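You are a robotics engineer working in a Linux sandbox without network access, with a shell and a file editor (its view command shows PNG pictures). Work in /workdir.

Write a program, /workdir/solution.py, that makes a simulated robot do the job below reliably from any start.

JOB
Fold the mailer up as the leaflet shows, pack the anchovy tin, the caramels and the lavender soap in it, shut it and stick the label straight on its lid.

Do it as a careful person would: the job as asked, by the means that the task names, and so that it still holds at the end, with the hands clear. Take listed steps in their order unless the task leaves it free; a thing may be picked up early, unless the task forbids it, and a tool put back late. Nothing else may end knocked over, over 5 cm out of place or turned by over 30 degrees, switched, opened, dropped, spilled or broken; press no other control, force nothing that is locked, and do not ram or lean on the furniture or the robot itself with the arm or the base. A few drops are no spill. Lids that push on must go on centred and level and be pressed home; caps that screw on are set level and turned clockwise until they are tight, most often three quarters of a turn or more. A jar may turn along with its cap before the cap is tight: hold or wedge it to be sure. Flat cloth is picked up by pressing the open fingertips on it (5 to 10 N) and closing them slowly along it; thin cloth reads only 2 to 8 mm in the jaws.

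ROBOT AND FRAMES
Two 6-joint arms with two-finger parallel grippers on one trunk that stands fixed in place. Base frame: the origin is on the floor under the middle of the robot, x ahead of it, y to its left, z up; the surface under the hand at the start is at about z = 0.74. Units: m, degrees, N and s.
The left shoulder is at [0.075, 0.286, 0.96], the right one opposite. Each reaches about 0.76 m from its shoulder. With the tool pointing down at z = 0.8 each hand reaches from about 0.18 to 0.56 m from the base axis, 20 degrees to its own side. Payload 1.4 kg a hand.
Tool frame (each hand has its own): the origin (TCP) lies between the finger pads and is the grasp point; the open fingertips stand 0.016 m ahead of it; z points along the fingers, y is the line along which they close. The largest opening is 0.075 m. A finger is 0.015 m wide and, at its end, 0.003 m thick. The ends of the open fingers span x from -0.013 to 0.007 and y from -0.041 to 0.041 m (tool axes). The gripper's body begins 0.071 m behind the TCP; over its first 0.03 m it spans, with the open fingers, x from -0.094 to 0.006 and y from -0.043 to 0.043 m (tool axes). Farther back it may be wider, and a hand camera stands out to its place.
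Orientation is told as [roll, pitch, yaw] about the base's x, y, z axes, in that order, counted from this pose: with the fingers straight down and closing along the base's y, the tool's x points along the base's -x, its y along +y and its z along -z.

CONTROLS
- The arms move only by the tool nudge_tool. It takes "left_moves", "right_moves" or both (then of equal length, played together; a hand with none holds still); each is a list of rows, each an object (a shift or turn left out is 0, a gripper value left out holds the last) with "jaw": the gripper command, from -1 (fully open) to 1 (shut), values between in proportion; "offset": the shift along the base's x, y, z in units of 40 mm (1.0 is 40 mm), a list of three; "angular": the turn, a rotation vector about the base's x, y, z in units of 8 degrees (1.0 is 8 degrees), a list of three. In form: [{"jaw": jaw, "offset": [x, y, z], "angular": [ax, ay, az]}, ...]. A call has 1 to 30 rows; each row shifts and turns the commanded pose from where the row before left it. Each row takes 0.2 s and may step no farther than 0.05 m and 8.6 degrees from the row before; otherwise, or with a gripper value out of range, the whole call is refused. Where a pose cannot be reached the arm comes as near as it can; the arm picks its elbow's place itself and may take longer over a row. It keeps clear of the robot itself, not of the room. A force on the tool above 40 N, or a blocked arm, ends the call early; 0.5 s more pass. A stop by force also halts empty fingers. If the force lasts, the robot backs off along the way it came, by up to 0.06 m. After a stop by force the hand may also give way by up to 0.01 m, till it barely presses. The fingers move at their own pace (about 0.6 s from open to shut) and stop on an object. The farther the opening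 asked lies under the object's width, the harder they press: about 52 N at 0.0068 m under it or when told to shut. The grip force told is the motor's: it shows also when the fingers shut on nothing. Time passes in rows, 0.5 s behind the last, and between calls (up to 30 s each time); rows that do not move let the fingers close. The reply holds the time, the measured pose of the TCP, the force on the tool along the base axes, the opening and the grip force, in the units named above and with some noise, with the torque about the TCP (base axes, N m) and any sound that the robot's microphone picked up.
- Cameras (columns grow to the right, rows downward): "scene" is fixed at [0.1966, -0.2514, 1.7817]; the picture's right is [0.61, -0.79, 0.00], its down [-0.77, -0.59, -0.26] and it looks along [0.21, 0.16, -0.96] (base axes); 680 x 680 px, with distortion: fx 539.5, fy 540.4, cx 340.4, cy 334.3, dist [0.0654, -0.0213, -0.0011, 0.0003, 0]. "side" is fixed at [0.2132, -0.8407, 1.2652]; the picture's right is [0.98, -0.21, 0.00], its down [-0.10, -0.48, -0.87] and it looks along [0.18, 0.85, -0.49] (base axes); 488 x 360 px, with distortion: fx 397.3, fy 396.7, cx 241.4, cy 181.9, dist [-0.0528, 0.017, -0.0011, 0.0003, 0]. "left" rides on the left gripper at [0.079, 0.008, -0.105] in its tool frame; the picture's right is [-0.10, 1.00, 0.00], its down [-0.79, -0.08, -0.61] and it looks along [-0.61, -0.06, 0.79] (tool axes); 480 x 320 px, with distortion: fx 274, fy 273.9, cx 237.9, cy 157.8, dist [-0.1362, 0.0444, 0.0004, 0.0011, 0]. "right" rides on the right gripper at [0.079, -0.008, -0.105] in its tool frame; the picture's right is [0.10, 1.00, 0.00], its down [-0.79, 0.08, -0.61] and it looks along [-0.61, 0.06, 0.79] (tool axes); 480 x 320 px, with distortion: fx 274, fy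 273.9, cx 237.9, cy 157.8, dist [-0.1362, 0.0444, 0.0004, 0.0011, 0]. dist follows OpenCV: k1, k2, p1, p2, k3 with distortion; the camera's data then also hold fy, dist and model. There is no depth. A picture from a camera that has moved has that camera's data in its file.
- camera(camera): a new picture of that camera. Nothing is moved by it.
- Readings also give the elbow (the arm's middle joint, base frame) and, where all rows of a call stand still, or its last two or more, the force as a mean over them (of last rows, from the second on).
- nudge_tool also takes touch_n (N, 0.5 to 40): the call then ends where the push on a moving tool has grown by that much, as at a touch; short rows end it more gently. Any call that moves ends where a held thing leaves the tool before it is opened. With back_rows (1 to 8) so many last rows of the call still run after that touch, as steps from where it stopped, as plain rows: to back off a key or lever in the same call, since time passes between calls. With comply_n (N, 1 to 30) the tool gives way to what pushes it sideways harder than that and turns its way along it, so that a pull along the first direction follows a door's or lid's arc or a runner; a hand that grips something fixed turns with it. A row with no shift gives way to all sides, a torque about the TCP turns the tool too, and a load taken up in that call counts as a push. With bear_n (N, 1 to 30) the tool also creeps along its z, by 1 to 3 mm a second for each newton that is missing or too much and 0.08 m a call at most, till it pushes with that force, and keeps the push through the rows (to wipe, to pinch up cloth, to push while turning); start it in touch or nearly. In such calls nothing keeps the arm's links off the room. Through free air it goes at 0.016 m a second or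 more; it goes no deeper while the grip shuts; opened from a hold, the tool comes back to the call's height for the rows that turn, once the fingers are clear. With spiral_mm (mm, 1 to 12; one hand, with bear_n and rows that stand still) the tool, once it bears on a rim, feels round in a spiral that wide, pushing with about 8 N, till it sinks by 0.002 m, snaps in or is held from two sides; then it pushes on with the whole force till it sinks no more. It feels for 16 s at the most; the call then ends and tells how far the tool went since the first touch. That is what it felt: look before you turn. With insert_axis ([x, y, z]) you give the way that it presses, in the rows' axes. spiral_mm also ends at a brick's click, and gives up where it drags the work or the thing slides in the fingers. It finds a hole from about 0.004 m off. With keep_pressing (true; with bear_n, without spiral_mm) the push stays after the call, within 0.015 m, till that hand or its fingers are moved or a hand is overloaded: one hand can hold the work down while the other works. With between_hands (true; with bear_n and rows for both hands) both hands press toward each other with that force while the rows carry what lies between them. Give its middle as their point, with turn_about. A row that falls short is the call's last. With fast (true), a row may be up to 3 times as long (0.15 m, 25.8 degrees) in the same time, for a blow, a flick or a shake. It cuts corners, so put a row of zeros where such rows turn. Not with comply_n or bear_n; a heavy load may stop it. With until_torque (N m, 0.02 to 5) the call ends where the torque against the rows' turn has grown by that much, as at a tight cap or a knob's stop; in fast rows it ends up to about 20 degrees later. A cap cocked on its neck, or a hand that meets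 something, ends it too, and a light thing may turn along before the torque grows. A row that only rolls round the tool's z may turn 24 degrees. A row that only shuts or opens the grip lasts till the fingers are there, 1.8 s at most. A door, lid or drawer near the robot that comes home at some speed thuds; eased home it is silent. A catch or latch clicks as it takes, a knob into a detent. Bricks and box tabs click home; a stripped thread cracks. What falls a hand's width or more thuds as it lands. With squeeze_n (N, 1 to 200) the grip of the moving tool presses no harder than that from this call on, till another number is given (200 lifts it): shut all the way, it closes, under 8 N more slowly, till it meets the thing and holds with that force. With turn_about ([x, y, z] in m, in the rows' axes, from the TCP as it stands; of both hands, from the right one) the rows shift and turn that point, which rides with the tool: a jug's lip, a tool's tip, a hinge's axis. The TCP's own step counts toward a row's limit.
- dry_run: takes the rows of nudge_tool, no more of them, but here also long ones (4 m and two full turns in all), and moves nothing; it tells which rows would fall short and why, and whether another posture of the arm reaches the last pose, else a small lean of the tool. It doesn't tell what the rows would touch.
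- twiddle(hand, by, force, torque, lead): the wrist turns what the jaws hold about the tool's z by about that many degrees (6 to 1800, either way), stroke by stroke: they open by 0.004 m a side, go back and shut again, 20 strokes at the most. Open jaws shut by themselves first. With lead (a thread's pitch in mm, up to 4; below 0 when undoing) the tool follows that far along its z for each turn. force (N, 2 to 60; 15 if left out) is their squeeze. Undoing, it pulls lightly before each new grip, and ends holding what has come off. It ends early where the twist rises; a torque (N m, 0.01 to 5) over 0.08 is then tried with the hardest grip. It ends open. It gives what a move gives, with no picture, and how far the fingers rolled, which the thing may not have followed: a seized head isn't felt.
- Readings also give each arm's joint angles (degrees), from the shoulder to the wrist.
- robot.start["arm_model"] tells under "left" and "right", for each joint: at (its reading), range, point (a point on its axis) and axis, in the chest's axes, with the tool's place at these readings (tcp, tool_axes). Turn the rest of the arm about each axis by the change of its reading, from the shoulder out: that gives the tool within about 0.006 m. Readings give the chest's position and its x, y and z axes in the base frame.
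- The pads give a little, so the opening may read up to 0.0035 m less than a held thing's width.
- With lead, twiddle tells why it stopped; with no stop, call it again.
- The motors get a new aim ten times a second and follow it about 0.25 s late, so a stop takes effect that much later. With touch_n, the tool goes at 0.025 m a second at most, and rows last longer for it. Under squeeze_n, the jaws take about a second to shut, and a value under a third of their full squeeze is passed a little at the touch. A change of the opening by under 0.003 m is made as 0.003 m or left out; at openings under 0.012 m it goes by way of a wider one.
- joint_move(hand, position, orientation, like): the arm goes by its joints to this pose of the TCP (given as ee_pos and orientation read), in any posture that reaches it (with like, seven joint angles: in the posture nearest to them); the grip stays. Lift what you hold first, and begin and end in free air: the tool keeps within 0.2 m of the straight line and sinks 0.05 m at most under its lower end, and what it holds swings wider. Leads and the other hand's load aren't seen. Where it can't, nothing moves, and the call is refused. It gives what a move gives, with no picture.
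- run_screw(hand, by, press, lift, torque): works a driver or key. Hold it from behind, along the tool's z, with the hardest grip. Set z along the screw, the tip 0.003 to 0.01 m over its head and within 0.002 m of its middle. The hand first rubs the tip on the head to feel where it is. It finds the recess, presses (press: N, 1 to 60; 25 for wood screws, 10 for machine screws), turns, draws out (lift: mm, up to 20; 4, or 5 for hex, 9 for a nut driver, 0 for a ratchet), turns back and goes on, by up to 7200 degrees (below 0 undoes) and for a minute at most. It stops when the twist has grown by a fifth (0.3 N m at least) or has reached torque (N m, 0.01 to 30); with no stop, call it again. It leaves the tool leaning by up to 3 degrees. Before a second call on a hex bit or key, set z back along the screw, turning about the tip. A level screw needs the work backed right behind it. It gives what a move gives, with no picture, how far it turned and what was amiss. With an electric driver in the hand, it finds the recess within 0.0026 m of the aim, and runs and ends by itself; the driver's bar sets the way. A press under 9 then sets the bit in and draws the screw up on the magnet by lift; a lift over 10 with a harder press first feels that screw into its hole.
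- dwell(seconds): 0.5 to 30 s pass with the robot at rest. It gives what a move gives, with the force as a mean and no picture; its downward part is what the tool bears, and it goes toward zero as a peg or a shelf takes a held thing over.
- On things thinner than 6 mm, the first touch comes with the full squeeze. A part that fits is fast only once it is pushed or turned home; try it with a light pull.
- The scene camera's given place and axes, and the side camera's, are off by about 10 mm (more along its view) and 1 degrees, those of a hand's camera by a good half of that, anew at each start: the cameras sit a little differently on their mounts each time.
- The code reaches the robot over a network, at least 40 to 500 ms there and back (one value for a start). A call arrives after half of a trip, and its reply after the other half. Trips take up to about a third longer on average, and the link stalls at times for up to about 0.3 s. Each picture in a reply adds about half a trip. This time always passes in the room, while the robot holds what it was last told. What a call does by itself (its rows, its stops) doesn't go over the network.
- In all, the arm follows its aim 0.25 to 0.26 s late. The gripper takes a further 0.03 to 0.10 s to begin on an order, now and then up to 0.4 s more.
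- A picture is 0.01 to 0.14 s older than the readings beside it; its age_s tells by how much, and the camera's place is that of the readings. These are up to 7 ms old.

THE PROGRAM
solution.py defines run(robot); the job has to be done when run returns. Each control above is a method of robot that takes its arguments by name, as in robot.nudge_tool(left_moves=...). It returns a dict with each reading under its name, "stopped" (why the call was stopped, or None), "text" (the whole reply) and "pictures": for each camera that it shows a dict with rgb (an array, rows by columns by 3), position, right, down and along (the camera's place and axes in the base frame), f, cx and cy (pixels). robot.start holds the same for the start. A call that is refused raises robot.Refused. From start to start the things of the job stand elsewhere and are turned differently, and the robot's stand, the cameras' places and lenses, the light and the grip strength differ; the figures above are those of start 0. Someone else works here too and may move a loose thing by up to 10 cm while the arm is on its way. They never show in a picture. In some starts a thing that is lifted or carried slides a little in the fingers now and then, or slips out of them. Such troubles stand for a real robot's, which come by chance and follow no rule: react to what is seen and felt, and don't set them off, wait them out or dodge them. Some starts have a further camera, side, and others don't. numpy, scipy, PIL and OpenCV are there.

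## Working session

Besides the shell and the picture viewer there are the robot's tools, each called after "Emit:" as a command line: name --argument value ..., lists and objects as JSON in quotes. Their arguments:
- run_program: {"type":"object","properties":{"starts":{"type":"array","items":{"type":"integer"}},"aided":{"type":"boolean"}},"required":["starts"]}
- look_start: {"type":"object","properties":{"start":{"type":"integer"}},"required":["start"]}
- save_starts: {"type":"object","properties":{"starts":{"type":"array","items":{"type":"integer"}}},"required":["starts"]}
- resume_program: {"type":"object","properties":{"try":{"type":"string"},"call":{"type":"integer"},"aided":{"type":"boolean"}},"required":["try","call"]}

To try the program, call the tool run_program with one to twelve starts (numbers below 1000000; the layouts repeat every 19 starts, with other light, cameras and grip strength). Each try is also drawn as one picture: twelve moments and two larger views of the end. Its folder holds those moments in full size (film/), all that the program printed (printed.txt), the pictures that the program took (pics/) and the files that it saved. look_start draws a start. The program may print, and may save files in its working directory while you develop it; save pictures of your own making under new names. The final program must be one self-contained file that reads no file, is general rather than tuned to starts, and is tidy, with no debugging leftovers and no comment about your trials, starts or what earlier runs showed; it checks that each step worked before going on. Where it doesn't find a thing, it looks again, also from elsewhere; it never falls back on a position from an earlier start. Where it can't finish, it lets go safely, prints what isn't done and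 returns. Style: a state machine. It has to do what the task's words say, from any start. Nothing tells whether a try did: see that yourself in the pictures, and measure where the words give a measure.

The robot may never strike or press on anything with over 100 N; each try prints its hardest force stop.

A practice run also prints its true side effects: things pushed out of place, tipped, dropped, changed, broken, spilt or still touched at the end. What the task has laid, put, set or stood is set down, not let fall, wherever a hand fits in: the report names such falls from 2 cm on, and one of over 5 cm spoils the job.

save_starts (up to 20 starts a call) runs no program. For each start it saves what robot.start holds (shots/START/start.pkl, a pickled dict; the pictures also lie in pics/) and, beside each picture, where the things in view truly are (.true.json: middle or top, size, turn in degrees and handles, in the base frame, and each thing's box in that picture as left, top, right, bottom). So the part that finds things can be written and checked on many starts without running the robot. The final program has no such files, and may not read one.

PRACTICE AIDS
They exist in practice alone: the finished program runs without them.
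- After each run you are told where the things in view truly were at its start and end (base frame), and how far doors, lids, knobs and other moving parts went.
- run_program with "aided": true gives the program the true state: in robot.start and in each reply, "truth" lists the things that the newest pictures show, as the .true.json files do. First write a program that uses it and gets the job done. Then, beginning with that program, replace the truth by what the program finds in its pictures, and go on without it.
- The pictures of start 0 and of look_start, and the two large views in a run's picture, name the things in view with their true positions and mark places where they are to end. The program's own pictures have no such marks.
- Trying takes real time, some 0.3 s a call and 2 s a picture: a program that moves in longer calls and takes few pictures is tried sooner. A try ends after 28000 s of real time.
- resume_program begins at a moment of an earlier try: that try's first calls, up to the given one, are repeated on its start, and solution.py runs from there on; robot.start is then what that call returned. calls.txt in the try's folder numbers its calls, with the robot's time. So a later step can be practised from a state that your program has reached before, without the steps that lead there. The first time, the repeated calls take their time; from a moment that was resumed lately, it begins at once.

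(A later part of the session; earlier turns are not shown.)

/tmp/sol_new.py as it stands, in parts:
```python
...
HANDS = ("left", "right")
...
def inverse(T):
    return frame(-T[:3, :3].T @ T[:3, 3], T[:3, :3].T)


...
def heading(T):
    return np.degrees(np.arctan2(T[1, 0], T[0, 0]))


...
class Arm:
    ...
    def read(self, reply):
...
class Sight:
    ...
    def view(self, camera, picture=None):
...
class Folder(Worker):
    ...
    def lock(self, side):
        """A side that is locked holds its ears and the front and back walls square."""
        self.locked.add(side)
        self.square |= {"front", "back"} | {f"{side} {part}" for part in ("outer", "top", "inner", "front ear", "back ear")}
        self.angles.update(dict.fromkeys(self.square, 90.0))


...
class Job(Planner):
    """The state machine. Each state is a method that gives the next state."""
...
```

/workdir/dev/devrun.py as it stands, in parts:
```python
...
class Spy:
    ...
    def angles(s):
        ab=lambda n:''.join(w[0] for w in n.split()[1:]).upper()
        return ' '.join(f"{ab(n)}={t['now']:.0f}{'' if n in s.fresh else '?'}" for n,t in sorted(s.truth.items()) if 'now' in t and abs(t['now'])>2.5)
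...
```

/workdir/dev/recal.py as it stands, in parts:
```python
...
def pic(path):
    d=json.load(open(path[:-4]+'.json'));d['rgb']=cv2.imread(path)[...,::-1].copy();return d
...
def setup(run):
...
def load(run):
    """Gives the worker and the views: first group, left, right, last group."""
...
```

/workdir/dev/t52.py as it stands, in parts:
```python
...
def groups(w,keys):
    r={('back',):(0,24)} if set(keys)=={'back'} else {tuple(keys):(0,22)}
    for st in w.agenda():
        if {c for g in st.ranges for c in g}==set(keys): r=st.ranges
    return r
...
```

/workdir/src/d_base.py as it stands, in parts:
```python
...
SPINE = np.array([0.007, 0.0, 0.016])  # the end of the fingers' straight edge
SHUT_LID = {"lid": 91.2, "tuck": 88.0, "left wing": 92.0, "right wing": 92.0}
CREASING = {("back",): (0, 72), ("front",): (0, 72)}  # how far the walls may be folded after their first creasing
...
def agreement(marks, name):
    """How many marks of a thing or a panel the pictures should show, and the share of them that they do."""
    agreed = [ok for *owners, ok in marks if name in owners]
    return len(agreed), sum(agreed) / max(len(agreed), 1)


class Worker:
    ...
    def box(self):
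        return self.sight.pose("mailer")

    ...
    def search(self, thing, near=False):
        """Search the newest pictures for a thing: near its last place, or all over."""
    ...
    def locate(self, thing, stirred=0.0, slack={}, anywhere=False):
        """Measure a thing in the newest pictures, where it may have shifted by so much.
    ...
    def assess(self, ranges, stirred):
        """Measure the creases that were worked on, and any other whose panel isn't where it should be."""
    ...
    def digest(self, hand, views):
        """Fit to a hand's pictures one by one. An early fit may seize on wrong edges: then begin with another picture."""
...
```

```bash
cd /workdir/dev; cat > recal3.py <<'E'
from recal import *
for run in sys.argv[1:]:
    t0=time.time();w,groups=load(run);log=[];w.trace=lambda t,*a:log.append(t[7:]) if t.startswith('digest') else None
    for k,(kind,views) in enumerate(groups):
        if kind=='all':
            w.views=views if any(g[0]=='lone' for g in groups[:k]) else [v for v in views if v.camera not in HANDS]
            r=w.locate('mailer',0.004,anywhere=True);log.append('all %.2f '%r+' '.join('%s %.2f'%(c[:2],agreement(w.marks,c)[1]) for c in w.sight.cameras))
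        else: w.digest(views[0].camera,views)
    w.truth=w.box
    print(run[9:],' | '.join(log),'%.0f %.0f'%tuple(w.box[:2,3]*1e3),'%.0fs'%(time.time()-t0),flush=True)
E
(OMP_NUM_THREADS=1 OPENBLAS_NUM_THREADS=1 python recal3.py 119_start353 116_start327 $(cd ../runs; ls -d 119_start34* 119_start35[0-2] 116_start31* 116_start32[0-6]) > /tmp/recal3.txt 2>&1 &) ; cd ../runs/119_start345; grep -n "" calls.txt | awk -F'[ :]+' '{print}' | sed -n '1,3p'; wc -l calls.txt; ls pics | tail -150 | tr '\n' ' '
```

```text
1:1 1.6 s nudge_tool
2:2 3.3 s nudge_tool
3:3 5.0 s nudge_tool
1654 calls.txt
660_right.json 660_right.png 691_scene.json 691_scene.png 692_side.json 692_side.png 693_left.json 693_left.png 694_right.json 694_right.png 697_scene.json 697_scene.png 698_left.json 698_left.png 699_right.json 699_right.png 705_scene.json 705_scene.png 706_left.json 706_left.png 735_scene.json 735_scene.png 736_side.json 736_side.png 737_left.json 737_left.png 738_right.json 738_right.png 743_scene.json 743_scene.png 744_left.json 744_left.png 745_right.json 745_right.png 749_scene.json 749_scene.png 750_side.json 750_side.png 752_scene.json 752_scene.png 753_side.json 753_side.png 756_scene.json 756_scene.png 757_side.json 757_side.png 758_left.json 758_left.png 759_right.json 759_right.png 768_scene.json 768_scene.png 769_left.json 769_left.png 770_right.json 770_right.png 776_scene.json 776_scene.png 777_right.json 777_right.png 806_scene.json 806_scene.png 807_side.json 807_side.png 808_left.json 808_left.png 809_right.json 809_right.png 812_scene.json 812_scene.png 813_left.json 813_left.png 814_right.json 814_right.png 820_scene.json 820_scene.png 821_left.json 821_left.png 850_scene.json 850_scene.png 851_side.json 851_side.png 852_left.json 852_left.png 853_right.json 853_right.png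 856_scene.json 856_scene.png 857_left.json 857_left.png 858_right.json 858_right.png 864_scene.json 864_scene.png 865_right.json 865_right.png 878_scene.json 878_scene.png 879_side.json 879_side.png 880_right.json 880_right.png 900_scene.json 900_scene.png 901_side.json 901_side.png 902_left.json 902_left.png 903_right.json 903_right.png 906_scene.json 906_scene.png 907_left.json 907_left.png 908_right.json 908_right.png 925_scene.json 925_scene.png 926_left.json 926_left.png 927_right.json 927_right.png 934_scene.json 934_scene.png 935_right.json 935_right.png 968_scene.json 968_scene.png 969_side.json 969_side.png 970_left.json 970_left.png 971_right.json 971_right.png 974_scene.json 974_scene.png 975_left.json 975_left.png 976_right.json 976_right.png 982_scene.json 982_scene.png 983_left.json 983_left.png 996_scene.json 996_scene.png 997_side.json 997_side.png 998_left.json 998_left.png 
```

View /workdir/runs/119_start345/film.png

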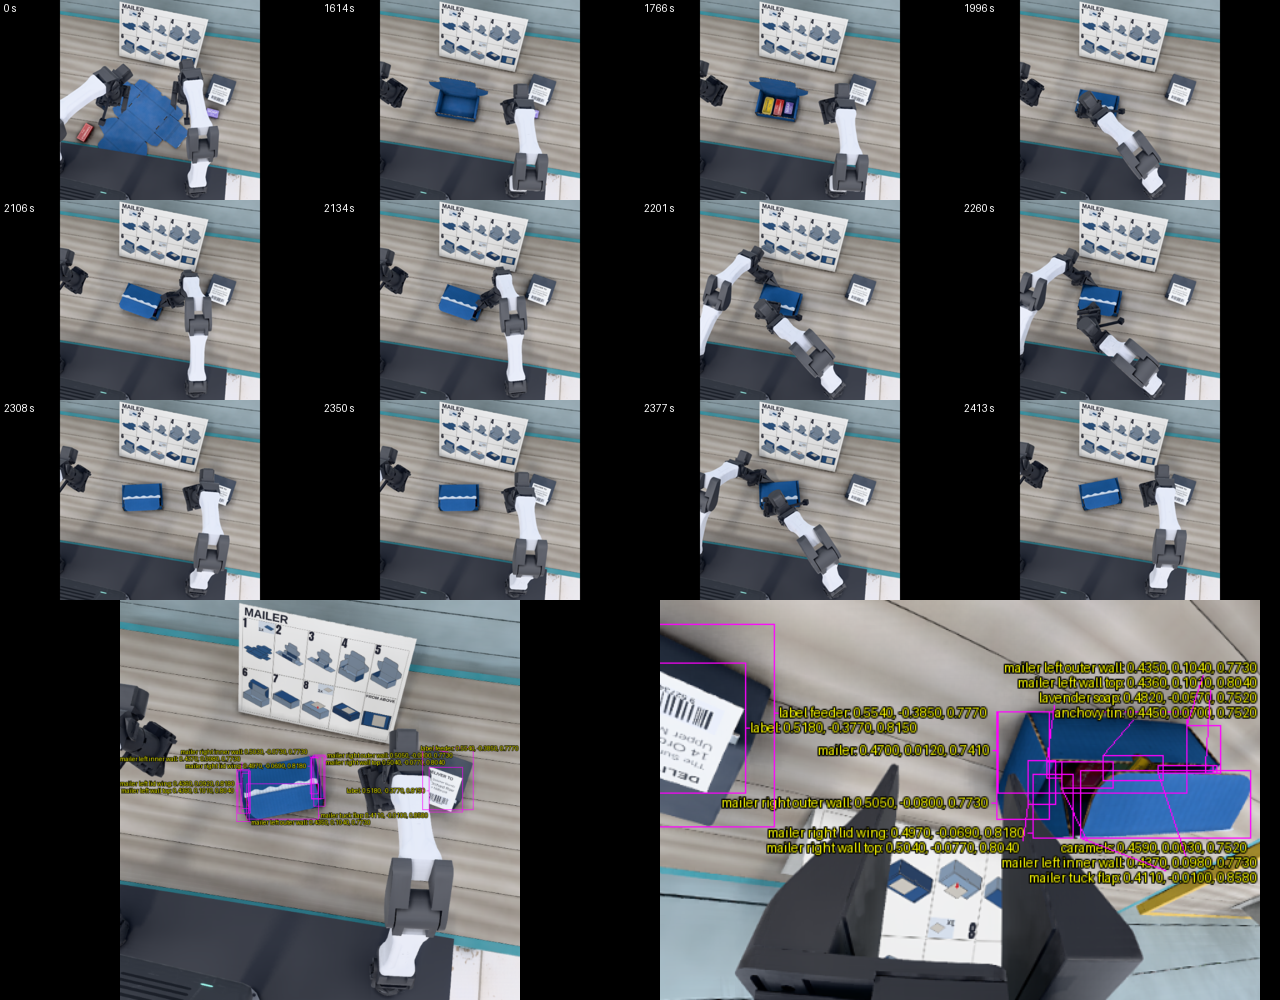

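```bash
cd /workdir/runs/119_start345; awk '$2>1965' calls.txt | grep -v nudge | awk '{printf "%s@%s ",$1,$2}'; echo; ls pics | grep png | awk -F_ '$1>1300' | sort -n | tr '\n' ' '; cat /tmp/recal3.txt
```

```text
1316@1969.9 1317@1970.2 1318@1970.4 1319@1970.6 1320@1973.1 1322@1978.6 1323@1978.8 1324@1979.1 1337@1995.9 1338@1996.1 1339@1996.3 1340@1996.5 1342@1999.9 1343@2000.1 1344@2000.3 1345@2000.5 1348@2007.0 1349@2007.2 1350@2007.5 1351@2007.7 1356@2017.5 1358@2022.4 1360@2024.0 1361@2024.2 1362@2024.5 1363@2024.8 1364@2031.5 1366@2035.7 1367@2035.9 1368@2036.1 1378@2063.5 1382@2068.7 1384@2072.1 1385@2072.3 1386@2072.5 1387@2072.7 1388@2080.5 1390@2084.9 1391@2085.3 1392@2085.6 1397@2093.1 1398@2093.3 1399@2093.6 1402@2097.8 1403@2098.0 1404@2098.2 1407@2101.2 1408@2101.4 1409@2101.6 1410@2101.8 1412@2103.8 1414@2106.4 1415@2106.6 1416@2106.9 1420@2111.9 1421@2112.1 1422@2112.3 1424@2115.0 1425@2115.2 1426@2115.4 1429@2118.3 1430@2118.5 1431@2118.7 1432@2119.1 1434@2121.1 1436@2123.8 1437@2124.0 1438@2124.2 1441@2127.9 1442@2128.2 1443@2128.4 1447@2133.6 1448@2133.8 1449@2134.0 1455@2141.7 1456@2142.0 1457@2142.2 1460@2146.4 1461@2146.6 1462@2146.8 1465@2149.8 1466@2150.0 1467@2150.2 1468@2150.4 1470@2152.6 1472@2156.2 1473@2156.4 1474@2156.6 1478@2163.7 1480@2168.1 1481@2168.3 1482@2168.5 1483@2168.8 1484@2173.7 1486@2178.9 1487@2179.1 1488@2179.3 1490@2182.1 1492@2186.9 1493@2187.1 1494@2187.3 1505@2201.2 1506@2201.5 1507@2201.7 1508@2201.9 1510@2206.8 1511@2207.0 1512@2207.2 1513@2207.4 1516@2213.4 1517@2213.6 1518@2213.8 1519@2214.0 1525@2225.6 1527@2230.7 1529@2235.1 1530@2235.3 1531@2235.6 1532@2235.8 1533@2246.1 1535@2251.5 1536@2251.8 1537@2252.0 1539@2254.7 1541@2260.0 1542@2260.3 1543@2260.5 1553@2273.7 1554@2273.9 1555@2274.2 1556@2274.4 1558@2278.9 1559@2279.1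 1560@2279.3 1561@2279.5 1564@2285.8 1565@2286.0 1566@2286.2 1567@2286.5 1573@2298.3 1575@2303.6 1577@2308.0 1578@2308.2 1579@2308.4 1580@2308.6 1581@2317.1 1585@2321.0 1586@2321.3 1587@2321.5 1588@2321.7 1589@2326.7 1591@2331.9 1592@2332.2 1593@2332.4 1597@2339.0 1599@2343.2 1600@2343.4 1601@2343.7 1602@2343.9 1603@2347.7 1606@2350.4 1607@2350.6 1608@2350.8 1609@2351.0 1610@2353.4 1612@2358.8 1613@2359.1 1614@2359.2 1616@2362.0 1618@2367.3 1619@2367.5 1620@2367.7 1627@2377.5 1628@2377.7 1629@2377.9 1630@2378.1 1632@2383.1 1633@2383.4 1634@2383.7 1635@2383.9 1638@2389.6 1639@2389.8 1640@2390.0 1641@2390.2 1647@2401.4 1649@2407.0 1651@2411.8 1652@2412.0 1653@2412.2 1654@2412.4 
1312_scene.png 1313_side.png 1314_left.png 1315_right.png 1318_scene.png 1319_left.png 1320_right.png 1326_scene.png 1327_right.png 1347_scene.png 1348_side.png 1349_left.png 1350_right.png 1353_scene.png 1354_left.png 1355_right.png 1368_scene.png 1369_side.png 1370_left.png 1371_right.png 1373_scene.png 1374_side.png 1375_left.png 1376_right.png 1379_scene.png 1380_side.png 1381_left.png 1382_right.png 1391_scene.png 1392_side.png 1393_left.png 1394_right.png 1397_scene.png 1398_left.png 1399_right.png 1415_scene.png 1416_side.png 1417_left.png 1418_right.png 1421_scene.png 1422_left.png 1423_right.png 1428_scene.png 1429_side.png 1430_left.png 1433_scene.png 1434_side.png 1435_left.png 1438_scene.png 1439_side.png 1440_left.png 1441_right.png 1445_scene.png 1446_left.png 1447_right.png 1451_scene.png 1452_side.png 1453_left.png 1455_scene.png 1456_side.png 1457_left.png 1460_scene.png 1461_side.png 1462_left.png 1463_right.png 1467_scene.png 1468_left.png 1469_right.png 1472_scene.png 1473_side.png 1474_left.png 1478_scene.png 1479_side.png 1480_left.png 1486_scene.png 1487_side.png 1488_left.png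 1491_scene.png 1492_side.png 1493_left.png 1496_scene.png 1497_side.png 1498_left.png 1499_right.png 1503_scene.png 1504_left.png 1505_right.png 1511_scene.png 1512_side.png 1513_left.png 1514_right.png 1517_scene.png 1518_left.png 1519_right.png 1523_scene.png 1524_left.png 1525_right.png 1536_scene.png 1537_side.png 1538_left.png 1539_right.png 1541_scene.png 1542_side.png 1543_left.png 1544_right.png 1547_scene.png 1548_side.png 1549_left.png 1550_right.png 1560_scene.png 1561_side.png 1562_left.png 1563_right.png 1566_scene.png 1567_left.png 1568_right.png 1572_scene.png 1573_left.png 1574_right.png 1584_scene.png 1585_side.png 1586_left.png 1587_right.png 1589_scene.png 1590_side.png 1591_left.png 1592_right.png 1595_scene.png 1596_side.png 1597_left.png 1598_right.png 1608_scene.png 1609_side.png 1610_left.png 1611_right.png 1616_scene.png 1617_side.png 1618_left.png 1619_right.png 1622_scene.png 1623_left.png 1624_right.png 1630_scene.png 1631_side.png 1632_left.png 1633_right.png 1637_scene.png 1638_side.png 1639_left.png 1640_right.png 1643_scene.png 1644_left.png 1645_right.png 1649_scene.png 1650_left.png 1651_right.png 1658_scene.png 1659_side.png 1660_left.png 1661_right.png 1663_scene.png 1664_side.png 1665_left.png 1666_right.png 1669_scene.png 1670_side.png 1671_left.png 1672_right.png 1682_scene.png 1683_side.png 1684_left.png 1685_right.png 353 all 0.89 sc 1.00 si 0.97 le 0.00 ri 0.00 | left 0.93 | right 0.86 | right 0.86 | right 0.86 | right 0.86 | all 0.97 sc 1.00 si 0.95 le 0.95 ri 1.00 377 107 11s
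```

```bash
cd /workdir/runs/119_start345/pics; python - <<'E'
import cv2,numpy as np,json
def crop(n,cam,c,half):
    d=json.load(open(f'{n}_{cam}.json'));im=cv2.imread(f'{n}_{cam}.png')
    v=np.array(c)-d['position'];z=v@d['along'];u=d['cx']+d['f']*(v@d['right'])/z;w=d['cy']+d['f']*(v@d['down'])/z
    h=half*d['f']/z;M=np.array([[200/h,0,200-u*200/h],[0,200/h,150-w*200/h]])
    o=cv2.warpAffine(im,M,(400,300),flags=cv2.INTER_CUBIC);cv2.putText(o,f'{n}',(5,20),0,0.7,(0,0,255),2);return o
rows=[]
for a,b in ((1368,1379),(1536,1547),(1584,1595),(1658,1669)):
    c=[0.43,0.02,0.81]
    rows.append(np.hstack([crop(a+1,'side',c,0.16),crop(b+1,'side',c,0.16),crop(b+2,'left',c,0.16),crop(b+3,'right',[0.39,0.02,0.81],0.12)]))
cv2.imwrite('/tmp/m.png',np.vstack(rows))
E
```

```text
(no output)
```

View /tmp/m.png

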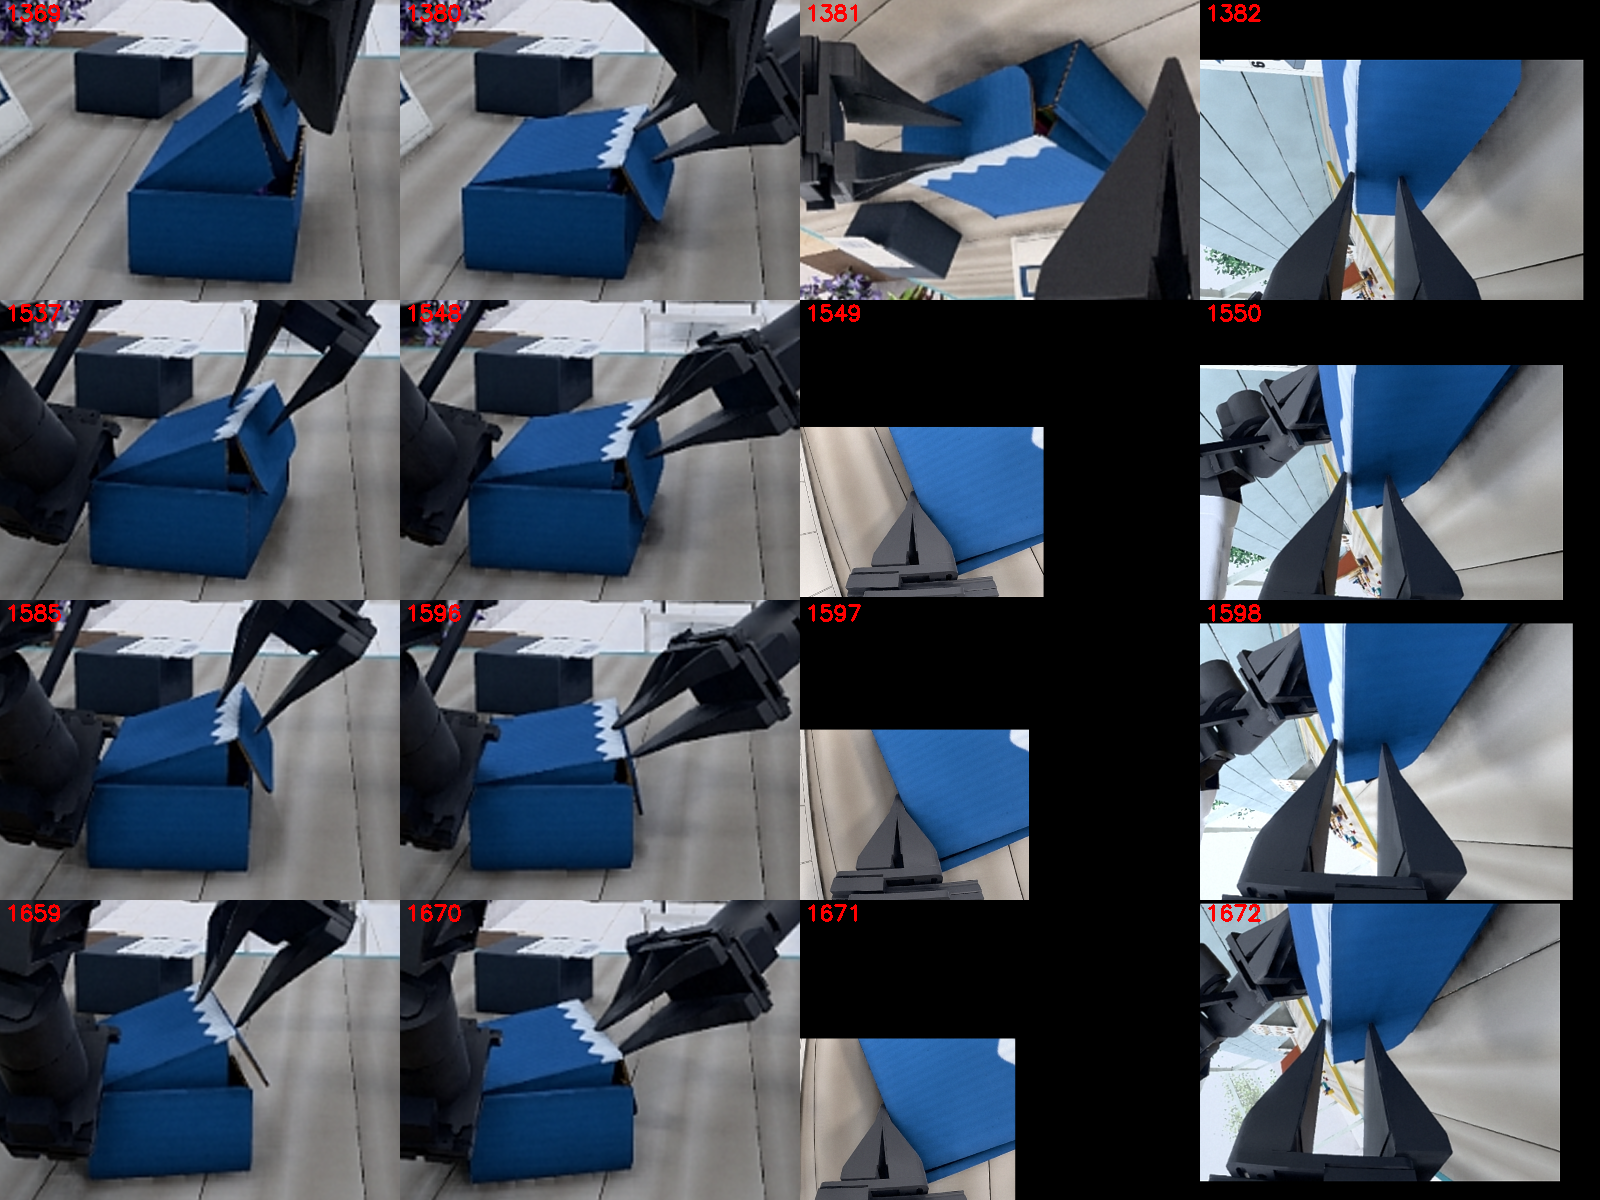

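```bash
cd /workdir/dev; cat /tmp/recal3.txt; cat > slid.py <<'E'
from recal import *
import re
for run in sys.argv[1:]:
    hands,files,cam,put=setup(run);w=Job(hands)
    pr=open(f'../runs/{run}/printed.txt').read()
    m=re.search(r'(\d+) s: shut the lid',pr)
    if not m: continue
    t0=float(m.group(1));calls=[l.split() for l in open(f'../runs/{run}/calls.txt')]
    cams=[float(c[1]) for c in calls if c[3]=='camera'];ts=dict(zip(files[::-1],cams[::-1]))
    sc=[f for f in files if cam(f)=='scene' and t0-3<ts.get(f,0)<t0+48]
    w.lock('left');w.lock('right');w.angles.update({'left wing':92,'right wing':92,'lid':0.1,'tuck':50})
    out=[]
    for k,f in enumerate(sc):
        i=files.index(f);ps=[]
        for g in files[i:i+4]:
            if ps and cam(g)=='scene': break
            ps.append((cam(g),pic(g)))
        for c,p in ps:
            if c in HANDS: put(c,p)
        w.views=[w.sight.view(c,p) for c,p in ps if c not in HANDS]
        if k==0: r=w.locate('mailer',0.004,{'lid':6,'tuck':6},anywhere=True);b=w.box
        elif k==1: r=w.locate('mailer',0.004)
        else:
            if k==2: w.angles.update(lid=45,tuck=112)
            r=w.assess({("lid",): (36, 92), ("tuck",): (60, 136)},0.006)
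        d=inverse(b)@w.box
        out.append('%.0fs %.2f x%.0f r%.0f l%.0f t%.0f'%(ts[f]-t0,r,d[0,3]*1e3,heading(d),w.angles['lid'],w.angles['tuck']))
    print(run[9:],len(w.sight.cameras),' | '.join(out),flush=True)
E
OMP_NUM_THREADS=1 timeout 170 python slid.py 119_start345 119_start34[2346789] 119_start35[01] 2>&1 | tail -20 & 
cd ../runs; OMP_NUM_THREADS=1; wait; echo
```

```text
353 all 0.89 sc 1.00 si 0.97 le 0.00 ri 0.00 | left 0.93 | right 0.86 | right 0.86 | right 0.86 | right 0.86 | all 0.97 sc 1.00 si 0.95 le 0.95 ri 1.00 377 107 11s
327 all 0.87 sc 0.97 si 0.94 le 0.00 ri 0.00 | left 0.94 | right 0.85 | right 0.84 | right 0.84 | right 0.84 | all 0.95 sc 0.97 si 0.86 le 0.93 ri 0.98 254 38 11s
316 all 0.89 sc 1.00 si 0.99 le 0.00 ri 0.00 | left 0.94 | right 0.92 | all 0.98 sc 1.00 si 0.97 le 0.96 ri 1.00 362 51 6s
317 all 0.88 sc 0.99 si 0.96 le 0.00 ri 0.00 | left 0.95 | right 0.97 | all 0.97 sc 0.99 si 0.92 le 1.00 ri 0.00 405 93 5s
318 all 0.88 sc 1.00 si 0.97 le 0.00 ri 0.00 | left 0.96 | right 0.89 | right 0.89 | right 0.89 | right 0.89 | all 0.97 sc 1.00 si 0.97 le 0.95 ri 0.90 388 77 10s
319 all 0.90 sc 1.00 si 1.00 le 0.00 ri 0.00 | left 0.90 | right 0.95 | all 0.98 sc 1.00 si 1.00 le 0.98 ri 0.92 456 9 5s
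320 all 0.89 sc 1.00 si 0.98 le 0.00 ri 0.00 | left 0.94 | right 0.93 | all 0.95 sc 1.00 si 0.99 le 0.88 ri 0.60 399 120 5s
321 all 0.89 sc 1.00 si 0.98 le 0.00 ri 0.00 | left 0.85 | left 0.85 | left 0.85 | left 0.85 | right 0.95 | all 0.96 sc 1.00 si 0.97 le 0.80 ri 0.98 378 -50 12s
322 all 0.85 sc 0.99 si 0.91 le 0.00 ri 0.00 | left 0.93 | right 0.91 | all 0.92 sc 0.99 si 0.92 le 0.71 ri 1.00 369 138 6s
323 all 0.85 sc 0.99 si 0.87 le 0.00 ri 0.00 | left 0.94 | right 0.97 | all 0.95 sc 0.99 si 0.91 le 0.93 ri 0.90 404 -56 5s
324 all 0.87 sc 0.96 si 1.00 le 0.00 ri 0.00 | left 0.93 | right 0.94 | all 0.96 sc 0.96 si 1.00 le 0.94 ri 0.00 265 175 5s
325 all 0.88 sc 0.91 si 1.00 le 0.00 ri 0.00 | left 0.91 | right 0.90 | right 0.90 | right 0.90 | right 0.90 | all 0.99 sc 1.00 si 1.00 le 0.97 ri 0.00 326 143 9s
326 all 0.83 sc 0.93 si 0.94 le 0.00 ri 0.00 | left 0.92 | right 0.87 | right 0.88 | right 0.88 | right 0.89 | all 0.94 sc 0.94 si 0.93 le 0.87 ri 1.00 374 -37 10s
342 all 0.82 sc 0.99 si 0.83 le 0.00 ri 0.00 | left 0.97 | right 0.96 | all 0.90 sc 1.00 si 0.81 le 0.94 ri 0.84 403 -53 6s
343 all 0.89 sc 0.98 si 1.00 le 0.00 ri 0.00 | left 0.91 | right 0.94 | all 0.97 sc 0.98 si 0.99 le 0.95 ri 0.00 265 175 5s
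344 all 0.84 sc 0.95 si 0.00 le 0.00 ri 0.00 | left 0.92 | right 0.93 | all 0.90 sc 0.95 si 0.67 le 0.97 ri 0.71 329 143 5s
345 all 0.86 sc 0.99 si 0.94 le 0.00 ri 0.00 | left 0.91 | right 0.93 | all 0.92 sc 0.99 si 0.94 le 0.50 ri 1.00 377 -40 5s
345 4 -0s 0.83 x0 r-0 l2 t54 | 9s 0.88 x-0 r-0 l2 t54 | 26s 0.94 x5 r-1 l50 t112 | 30s 0.89 x20 r-2 l58 t92 | 37s 0.84 x53 r-2 l81 t69
Traceback (most recent call last):
  File "/workdir/dev/slid.py", line 5, in <module>
    pr=open(f'../runs/{run}/printed.txt').read()
       ~~~~^^^^^^^^^^^^^^^^^^^^^^^^^^^^^^
FileNotFoundError: [Errno 2] No such file or directory: '../runs/119_start34[2346789]/printed.txt'
```

```bash
cd /workdir/dev; export OMP_NUM_THREADS=1 OPENBLAS_NUM_THREADS=1; pkill -f recal3; tail -n +18 /tmp/recal3.txt; (timeout 120 python slid.py $(cd ../runs; ls -d 119_start34[2346789] 119_start35[01]) > /tmp/s1.txt 2>&1 &  timeout 120 python slid.py $(cd ../runs; ls -d 116_start31* 116_start32[0-6]) > /tmp/s2.txt 2>&1; wait); cat /tmp/s1.txt /tmp/s2.txt
```

```text
346 all 0.85 sc 1.00 si 0.87 le 0.00 ri 0.00 | left 0.94 | right 0.95 | all 0.97 sc 1.00 si 0.94 le 0.99 ri 0.93 253 41 5s
347 all 0.90 sc 1.00 si 0.99 le 0.00 ri 0.00 | left 0.93 | right 0.93 | all 0.99 sc 1.00 si 0.99 le 1.00 ri 0.96 385 -59 5s
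348 all 0.90 sc 1.00 si 1.00 le 0.00 ri 0.00 | left 0.95 | right 0.97 | all 0.97 sc 1.00 si 1.00 le 0.82 ri 0.92 468 116 4s
349 all 0.89 sc 1.00 si 0.98 le 0.00 ri 0.00 | left 0.96 | right 0.96 | all 0.91 sc 1.00 si 0.98 le 0.76 ri 0.70 376 79 5s
350 all 0.83 sc 1.00 si 0.78 le 0.00 ri 0.00 | left 0.92 | right 0.89 | right 0.90 | right 0.90 | right 0.90 | all 0.90 sc 1.00 si 0.78 le 0.98 ri 0.66 396 70 9s
342 4 0s 0.85 x0 r-0 l-1 t59 | 9s 1.00 x-0 r-0 l-1 t59 | 26s 0.90 x-8 r0 l44 t112 | 33s 0.97 x-7 r-0 l80 t111
343 4 0s 0.80 x0 r-0 l2 t58 | 10s 0.88 x-0 r0 l2 t58 | 26s 1.00 x-3 r0 l48 t113 | 31s 0.98 x-3 r0 l75 t113
344 4 -0s 0.79 x0 r-0 l-0 t59 | 10s 0.89 x-2 r0 l-0 t59 | 29s 0.88 x-2 r0 l50 t124 | 34s 0.92 x-4 r1 l76 t104
Traceback (most recent call last):
  File "/workdir/dev/slid.py", line 21, in <module>
    if k==0: r=w.locate('mailer',0.004,{'lid':6,'tuck':6},anywhere=True);b=w.box
                                                                           ^^^^^
  File "/workdir/src/d_base.py", line 44, in box
    return self.sight.pose("mailer")
           ~~~~~~~~~~~~~~~^^^^^^^^^^
  File "/workdir/src/c_sight.py", line 172, in pose
    return frame([x, y, self.heights[thing]], turn(yaw * UP))
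                        ~~~~~~~~~~~~^^^^^^^
KeyError: 'mailer'
316 4 -0s 0.83 x0 r0 l1 t56 | 8s 1.00 x1 r0 l1 t56 | 22s 0.87 x-12 r-2 l44 t105 | 28s 0.90 x-10 r-2 l76 t101
317 4 0s 0.73 x0 r-0 l-3 t60 | 9s 0.81 x-0 r0 l-2 t61 | 24s 0.91 x-5 r-1 l44 t128 | 28s 0.95 x-7 r-1 l75 t128
318 4 -0s 0.84 x0 r0 l1 t57 | 8s 0.93 x-1 r-0 l1 t57 | 21s 0.83 x-5 r-1 l51 t120 | 24s 0.96 x-5 r-0 l77 t119
319 4 1s 0.78 x0 r-0 l-1 t59 | 9s 0.89 x-2 r0 l-1 t59 | 25s 0.79 x-13 r-1 l43 t112 | 29s 0.88 x-22 r-1 l60 t112
320 4 0s 0.81 x0 r0 l-1 t61 | 10s 1.00 x0 r-0 l-1 t61 | 28s 0.79 x-1 r-0 l49 t117 | 32s 0.93 x5 r-0 l80 t91
321 4 -0s 0.80 x0 r-0 l-2 t61 | 9s 0.91 x-0 r-0 l-2 t61 | 24s 0.88 x-4 r0 l51 t121 | 28s 0.83 x-8 r1 l53 t120
322 4 0s 0.75 x0 r0 l-1 t58 | 9s 0.99 x-1 r0 l-1 t58 | 24s 0.77 x-1 r0 l49 t118 | 28s 0.70 x-0 r0 l73 t113
323 4 1s 0.77 x0 r-0 l2 t52 | 9s 1.00 x1 r-0 l2 t52 | 25s 0.92 x-3 r-0 l48 t112 | 30s 0.92 x-9 r0 l69 t101
Traceback (most recent call last):
  File "/workdir/dev/slid.py", line 21, in <module>
    if k==0: r=w.locate('mailer',0.004,{'lid':6,'tuck':6},anywhere=True);b=w.box
                                                                           ^^^^^
  File "/workdir/src/d_base.py", line 44, in box
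    return self.sight.pose("mailer")
           ~~~~~~~~~~~~~~~^^^^^^^^^^
  File "/workdir/src/c_sight.py", line 172, in pose
    return frame([x, y, self.heights[thing]], turn(yaw * UP))
                        ~~~~~~~~~~~~^^^^^^^
KeyError: 'mailer'
```

```bash
cd /workdir/runs/119_start352/pics; python - <<'E'
import cv2,numpy as np,glob
fs=sorted(glob.glob('*_scene.png'),key=lambda f:int(f.split('_')[0]))
print(len(fs),[int(f.split('_')[0]) for f in fs])
fs=[f for f in fs if int(f.split('_')[0])>150]
sel=fs[:16]+fs[16::max(1,(len(fs)-16)//8)][:8]
ims=[]
for f in sel:
    o=cv2.resize(cv2.imread(f)[170:560,70:560],(327,260));cv2.putText(o,f[:4],(5,20),0,0.7,(0,0,255),2);ims.append(o)
while len(ims)%6: ims.append(0*o)
cv2.imwrite('/tmp/m.png',np.vstack([np.hstack(ims[i:i+6]) for i in range(0,len(ims),6)]))
E
cat ../../120_start352/trace.txt | tail -60 | cut -c1-220
```

```text
63 [0, 11, 67, 71, 78, 91, 103, 109, 115, 122, 126, 137, 143, 146, 150, 163, 168, 195, 220, 227, 236, 241, 252, 261, 269, 273, 286, 293, 299, 304, 313, 320, 325, 330, 339, 346, 352, 357, 366, 373, 382, 387, 396, 403, 408, 413, 422, 428, 434, 439, 448, 454, 463, 468, 477, 483, 490, 495, 504, 510, 515, 520, 530]
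  [121] room r 113
  [122] rooms [  18.6 -621.7]
  [122] == crease the front and back walls ('right',)
186 s: crease the front and back walls
  [123] room r 33
  [127] locate mailer 363 0.99
  [127] SEE mailer  353 179 y31.7 err -12 3 0.7 0.2s
  [128] room l 35
  [132] locate mailer 266 1.00
  [132] SEE mailer  354 179 y31.7 err -11 3 0.7 0.1s
  [137] down r [-135.8  -35.4    0.7] miss [ 7.  -0.6 -0.7] felt [ 0.8 -0.3 -3.5]
  [139] edge r [-116.8  -34.     1.1] miss [-4.  -2.  -0.4] felt [ 7.6 -0.1 -2.9]
  [141] swing 4 force 0.5 r [-116.4  -34.4    3.4] miss [-4.2 -1.6  8.3] felt [ 6.8 -0.5  3.9]
  [142] swing 15 force 2.0 r [-112.3  -35.    39.3] miss [-2.7 -1.   8. ] felt [ 7.5 -0.3  2.9]
  [143] swing 26 force 2.0 r [-101.7  -35.3   72.3] miss [-0.8 -0.7  8.8] felt [ 7.5 -0.3  1.2]
  [144] swing 38 force 2.0 r [-80.3 -35.6 109.7] miss [-3.3 -0.4  2. ] felt [ 6.4 -0.3 -1.8]
  [146] swing 29 force 0.0 r [-100.6  -37.2   76. ] miss [ 1.2  1.2 11.2] felt [ 7.3  0.1 -1.3]
  [147] swing 19 force 0.0 r [-108.7  -37.    54.1] miss [-2.4  1.   6.2] felt [ 7.3  0.1 -0.9]
  [148] swing 10 force 0.0 r [-113.8  -36.9   31.8] miss [-4.6  0.9  0.1] felt [ 7.4  0.2 -1.2]
  [152] locate mailer 284 0.99
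  [152] SEE mailer  355 178 y32.0 err -12 2 0.0 B=9(9) 0.1s
  [152] scan back 9 8 -1
  [152] locate mailer 284 0.99
  [152] SEE mailer  355 178 y32.0 err -12 2 0.0 0.1s
  [156] swing 15 force 1.0 r [-98.9 -24.   35.2] miss [-9.2 -4.9 -4.2] felt [ 0.8 -1.   1.7]
  [157] swing 22 force 0.7 r [-92.1 -24.1  55. ] miss [-9.  -4.8 -2.6] felt [ 0.2 -1.2  1.8]
  [158] swing 29 force 0.4 r [-86.2 -25.1  70.8] miss [-5.5 -3.7  1.9] felt [-0.8 -1.4  2.7]
  [159] swing 36 force 0.3 r [-79.5 -26.2  86.8] miss [-0.2 -2.7  4.8] felt [-0.6 -1.2  2.7]
  [160] swing 43 force 0.5 r [-69.8 -26.5 103.9] miss [ 4.3 -2.4  5.1] felt [-0.1 -1.   2.3]
  [161] swing 43 force 0.9 r [-68.4 -26.8 105.5] miss [ 2.9 -2.1  3.4] felt [ 1.  -0.4  1.3]
  [162] swing 51 force 1.1 r [-51.7 -26.5 122.4] miss [ 2.4 -2.4  2. ] felt [ 0.4 -0.6  1.8]
  [163] swing 58 force 1.2 r [-30.2 -26.6 138.1] miss [-1.  -2.3 -0.4] felt [ 0.7 -0.4  1. ]
  [164] swing 65 force 1.2 r [-12.2 -26.5 147.8] miss [ 0.5 -2.4  0.8] felt [ 0.4 -0.6  1.3]
  [165] swing 72 force 1.2 r [  6.7 -26.7 155.2] miss [ 0.5 -2.2  1.1] felt [ 0.2 -0.7  1.5]
  [166] held r [  7.2 -26.6 155.4] miss [-0.  -2.2  0.9] felt [ 0.2 -0.7  1.4]
  [172] tipped r [-108.3  -24.7    2.5] miss [1.  0.1 1.6] felt [-0.2 -0.1  0.6]
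  [173] pressed r [-102.5  -26.8    3. ] miss [0.2 1.3 2.7] felt [ 3.4 -0.2  2.1]
  [174] swing 35 force 3.0 r [-101.2  -25.9    6. ] miss [2.2 0.5 5.1] felt [ 2.5 -0.7  3.7]
  [175] swing 40 force 3.8 r [-100.5  -25.6    9. ] miss [5.1 0.2 7. ] felt [ 3.  -0.7  4.2]
  [176] swing 40 force 5.1 r [-99.9 -25.6   9.9] miss [4.5 0.1 6.1] felt [ 4.2 -0.5  4.6]
  [177] swing 40 force 6.2 r [-99.4 -25.7  11. ] miss [4.  0.3 5. ] felt [ 5.5 -0.2  4.6]
  [178] swing 46 force 7.2 r [-95.5 -25.8  18.3] miss [ 3.4 -0.4  4.1] felt [ 6.  -0.2  4.9]
  [179] swing 52 force 8.0 r [-84.1 -25.4  31.4] miss [-4.6 -1.9 -2.4] felt [ 5.7 -0.3  4.7]
  [181] swing 58 force 3.5 r [-82.  -25.7  34.9] miss [-2.6 -2.7  0.5] felt [ 1.4 -0.8  3.5]
  [182] swing 64 force 3.3 r [-80.2 -25.6  39.7] miss [-0.3 -3.8  1.4] felt [ 1.3 -1.2  3.6]
  [183] swing 70 force 3.3 r [-76.2 -26.3  43.5] miss [-0.5 -4.2  2.4] felt [ 1.3 -1.3  3.9]
  [184] swing 76 force 3.4 r [-72.5 -26.3  45.2] miss [ 0.6 -4.2  2.3] felt [ 2.  -1.2  3.1]
  [185] held r [-71.9 -26.3  45.5] miss [-0.  -4.2  2. ] felt [ 2.1 -1.1  2.9]
  [192] room l 69
  [195] room r 112
  [200] locate mailer 552 0.98
  [200] SEE mailer  356 180 y32.0 err -12 3 1.0 F=37(36) B=33(33) 0.3s
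  [200] scan back 33 32 -0
  [200] scan front 37 36 -1
  [200] locate mailer 552 0.98
  [200] SEE mailer  356 180 y32.0 err -12 3 1.0 0.3s
  [200] case floor 0 1.01
--- snapshot at call 200
END arranging 200 424s 11:05 BW=33 FW=36 | 368 177 742 y31 t0
cpu 53s mem 252MB
```

View /tmp/m.png

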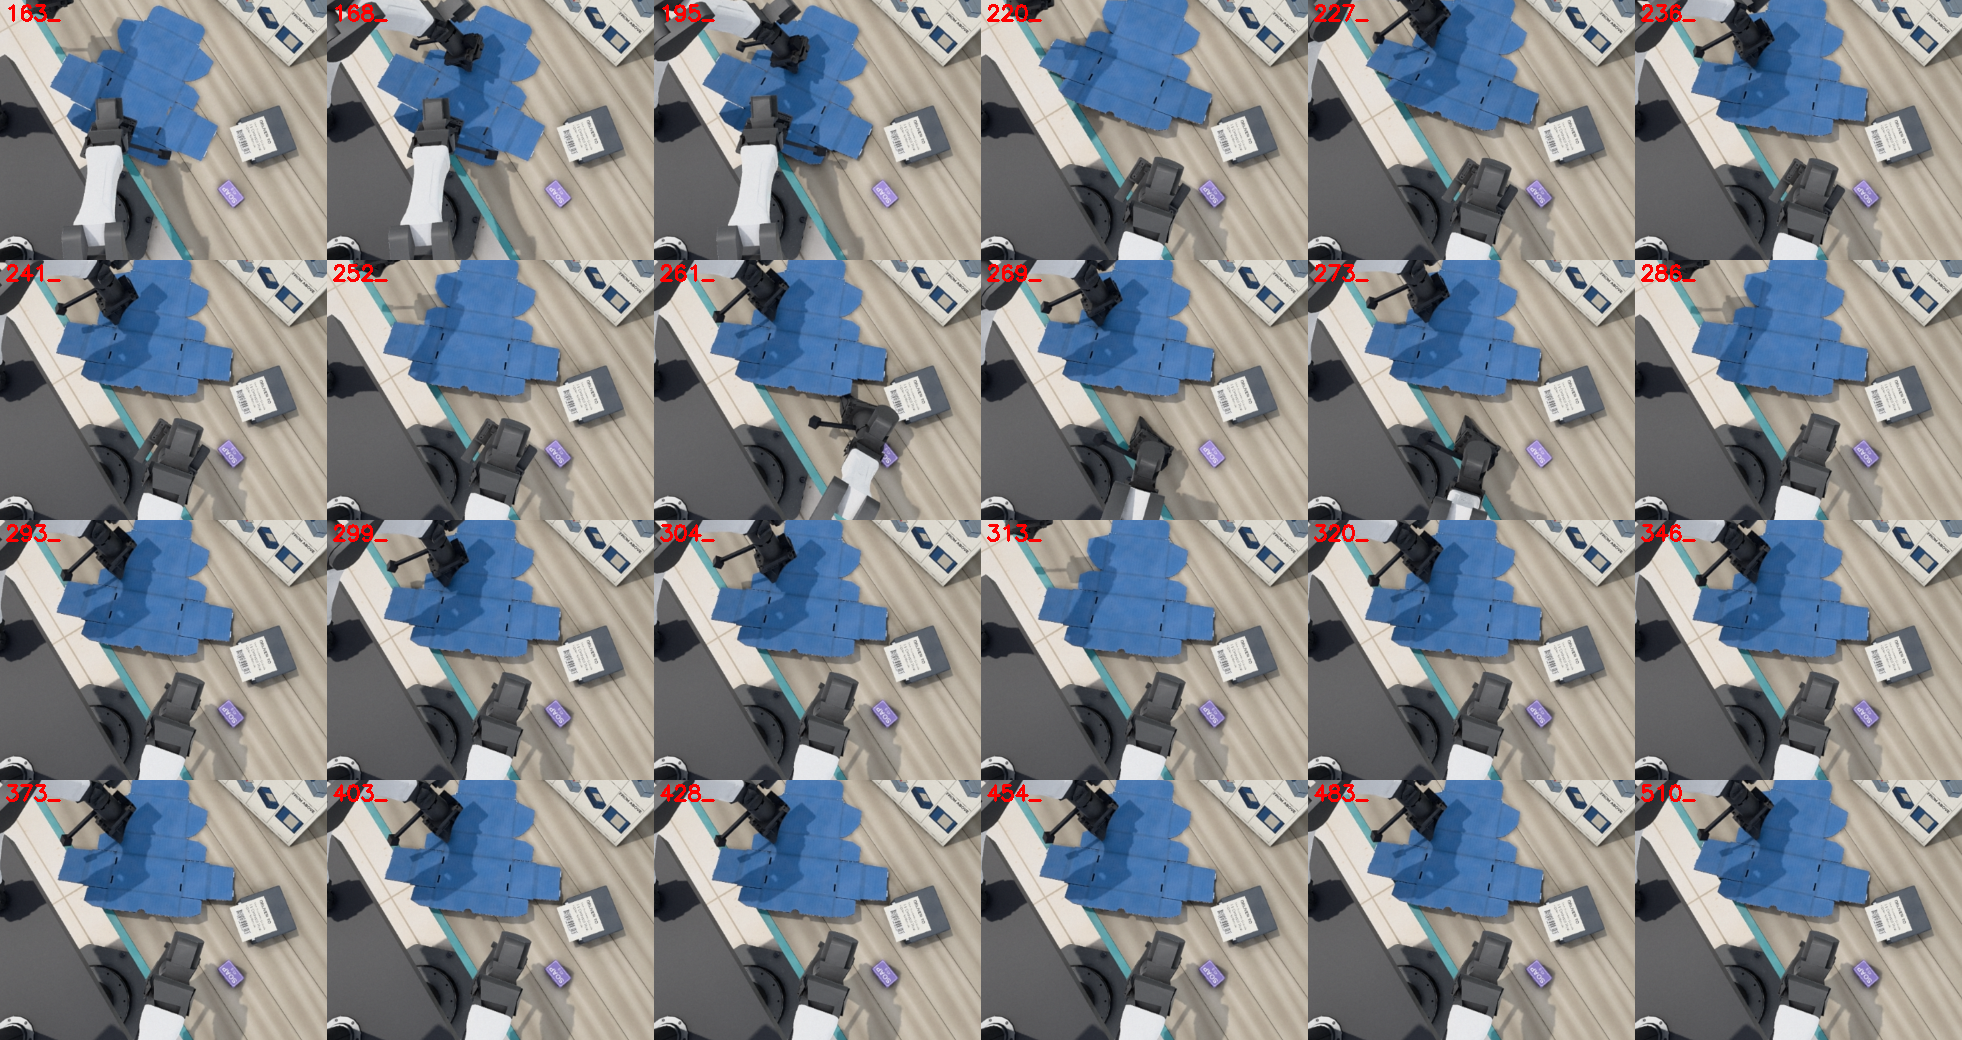

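```bash
cd /workdir/runs; sed -n 20,45p ../dev/devrun.py; sed -n 175,205p 119_start352/calls.txt | tr '\n' ';'; echo; python - <<'E'
import pickle,numpy as np
np.set_printoptions(precision=1,suppress=True,linewidth=200)
for run,lo,hi in (('120_start352',131,186),('120_start345',0,0)):
    f=open(run+'/log.pkl','rb');L=[]
    while True:
        try: L.append(pickle.load(f))
        except Exception: break
    print(run,len(L),type(L[0]),[type(x) for x in L[0]] if isinstance(L[0],tuple) else L[0].keys())
E
```

```text
            for t in r.get('truth',[]):
                w=t['name'].split()
                if w[-1]=='ear' and f'mailer {w[2]} wall' not in s.fresh and f'mailer {w[2]} wall' in s.truth and abs(t['axis'][2])>0.3:
                    a=np.array(t['axis'])*np.sign(t['axis'][2]);n=f'mailer {w[2]} wall';y=np.radians(s.truth['mailer']['yaw']+90)
                    s.truth[n]={**s.truth[n],'now':np.degrees(np.arctan2(a[2],(a[0]*np.cos(y)+a[1]*np.sin(y))*(1 if w[2]=='back' else -1)))};s.fresh.add(n)
            pickle.dump(dict(n=s.n,name=name,kw=kw,r={k:v for k,v in r.items() if k!='pictures'}),s.log);s.log.flush()
            if r.get('stopped'): print(f'   [{s.n}] STOPPED',r['stopped'])
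            for l in r['text'].split('\n'):
                if l.split(':')[0] in ('sound','heard','sounds','note') or 'short' in l: print(f'   [{s.n}] >>',l[:200])
            return r
        return f
    def angles(s):
        ab=lambda n:''.join(w[0] for w in n.split()[1:]).upper()
        return ' '.join(f"{ab(n)}={t['now']:.0f}{'' if n in s.fresh else '?'}" for n,t in sorted(s.truth.items()) if 'now' in t and abs(t['now'])>2.5)
    def box(s):
        m=s.truth.get('mailer');return m and '%.0f %.0f %.0f y%.0f t%.0f'%(*np.array(m['centre'])*1e3,m['yaw']+90,m['tilt'])
def snap(obj,hands):
    spy=hands.robot;hands.robot=None
    pickle.dump(obj,open(f'ctx_{spy.n}.pkl','wb'));hands.robot=spy
    print(f'--- snapshot at call {spy.n}')
def restore(run,n):
    return pickle.load(open(glob.glob(f'/workdir/runs/{run}')[0]+f'/ctx_{n}.pkl','rb'))
def show(hs,h,msg='',B=None):
    a=hs[h];B=np.eye(4) if B is None else B
    tip=S.place(S.inverse(B),a.tip)*1e3;m=a.miss()
    print(f"[{hs.robot.n}] {msg} {h[0]} tip {tip} miss {B[:3,:3].T@m[:3]*1e3} felt {B[:3,:3].T@a.felt()} | {hs.robot.angles()} | {hs.robot.box()}")
175 249.7 s nudge_tool;176 249.7 s camera;177 249.8 s camera;178 249.9 s camera;179 252.3 s nudge_tool;180 254.1 s nudge_tool;181 255.2 s nudge_tool;182 256.6 s nudge_tool;183 257.9 s nudge_tool;184 259.3 s nudge_tool;185 260.7 s nudge_tool;186 262.0 s nudge_tool;187 263.5 s nudge_tool;188 264.8 s nudge_tool;189 265.9 s nudge_tool;190 267.1 s nudge_tool;191 268.0 s nudge_tool;192 269.1 s nudge_tool;193 271.1 s nudge_tool;194 271.9 s joint_move;195 277.7 s nudge_tool;196 278.9 s nudge_tool;197 279.6 s joint_move;198 282.2 s nudge_tool;199 282.2 s camera;200 282.3 s camera;201 282.4 s camera;202 282.5 s camera;203 313.3 s joint_move;204 316.3 s nudge_tool;205 316.5 s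 camera;
120_start352 200 <class 'dict'> dict_keys(['n', 'name', 'kw', 'r'])
120_start345 327 <class 'dict'> dict_keys(['n', 'name', 'kw', 'r'])
```

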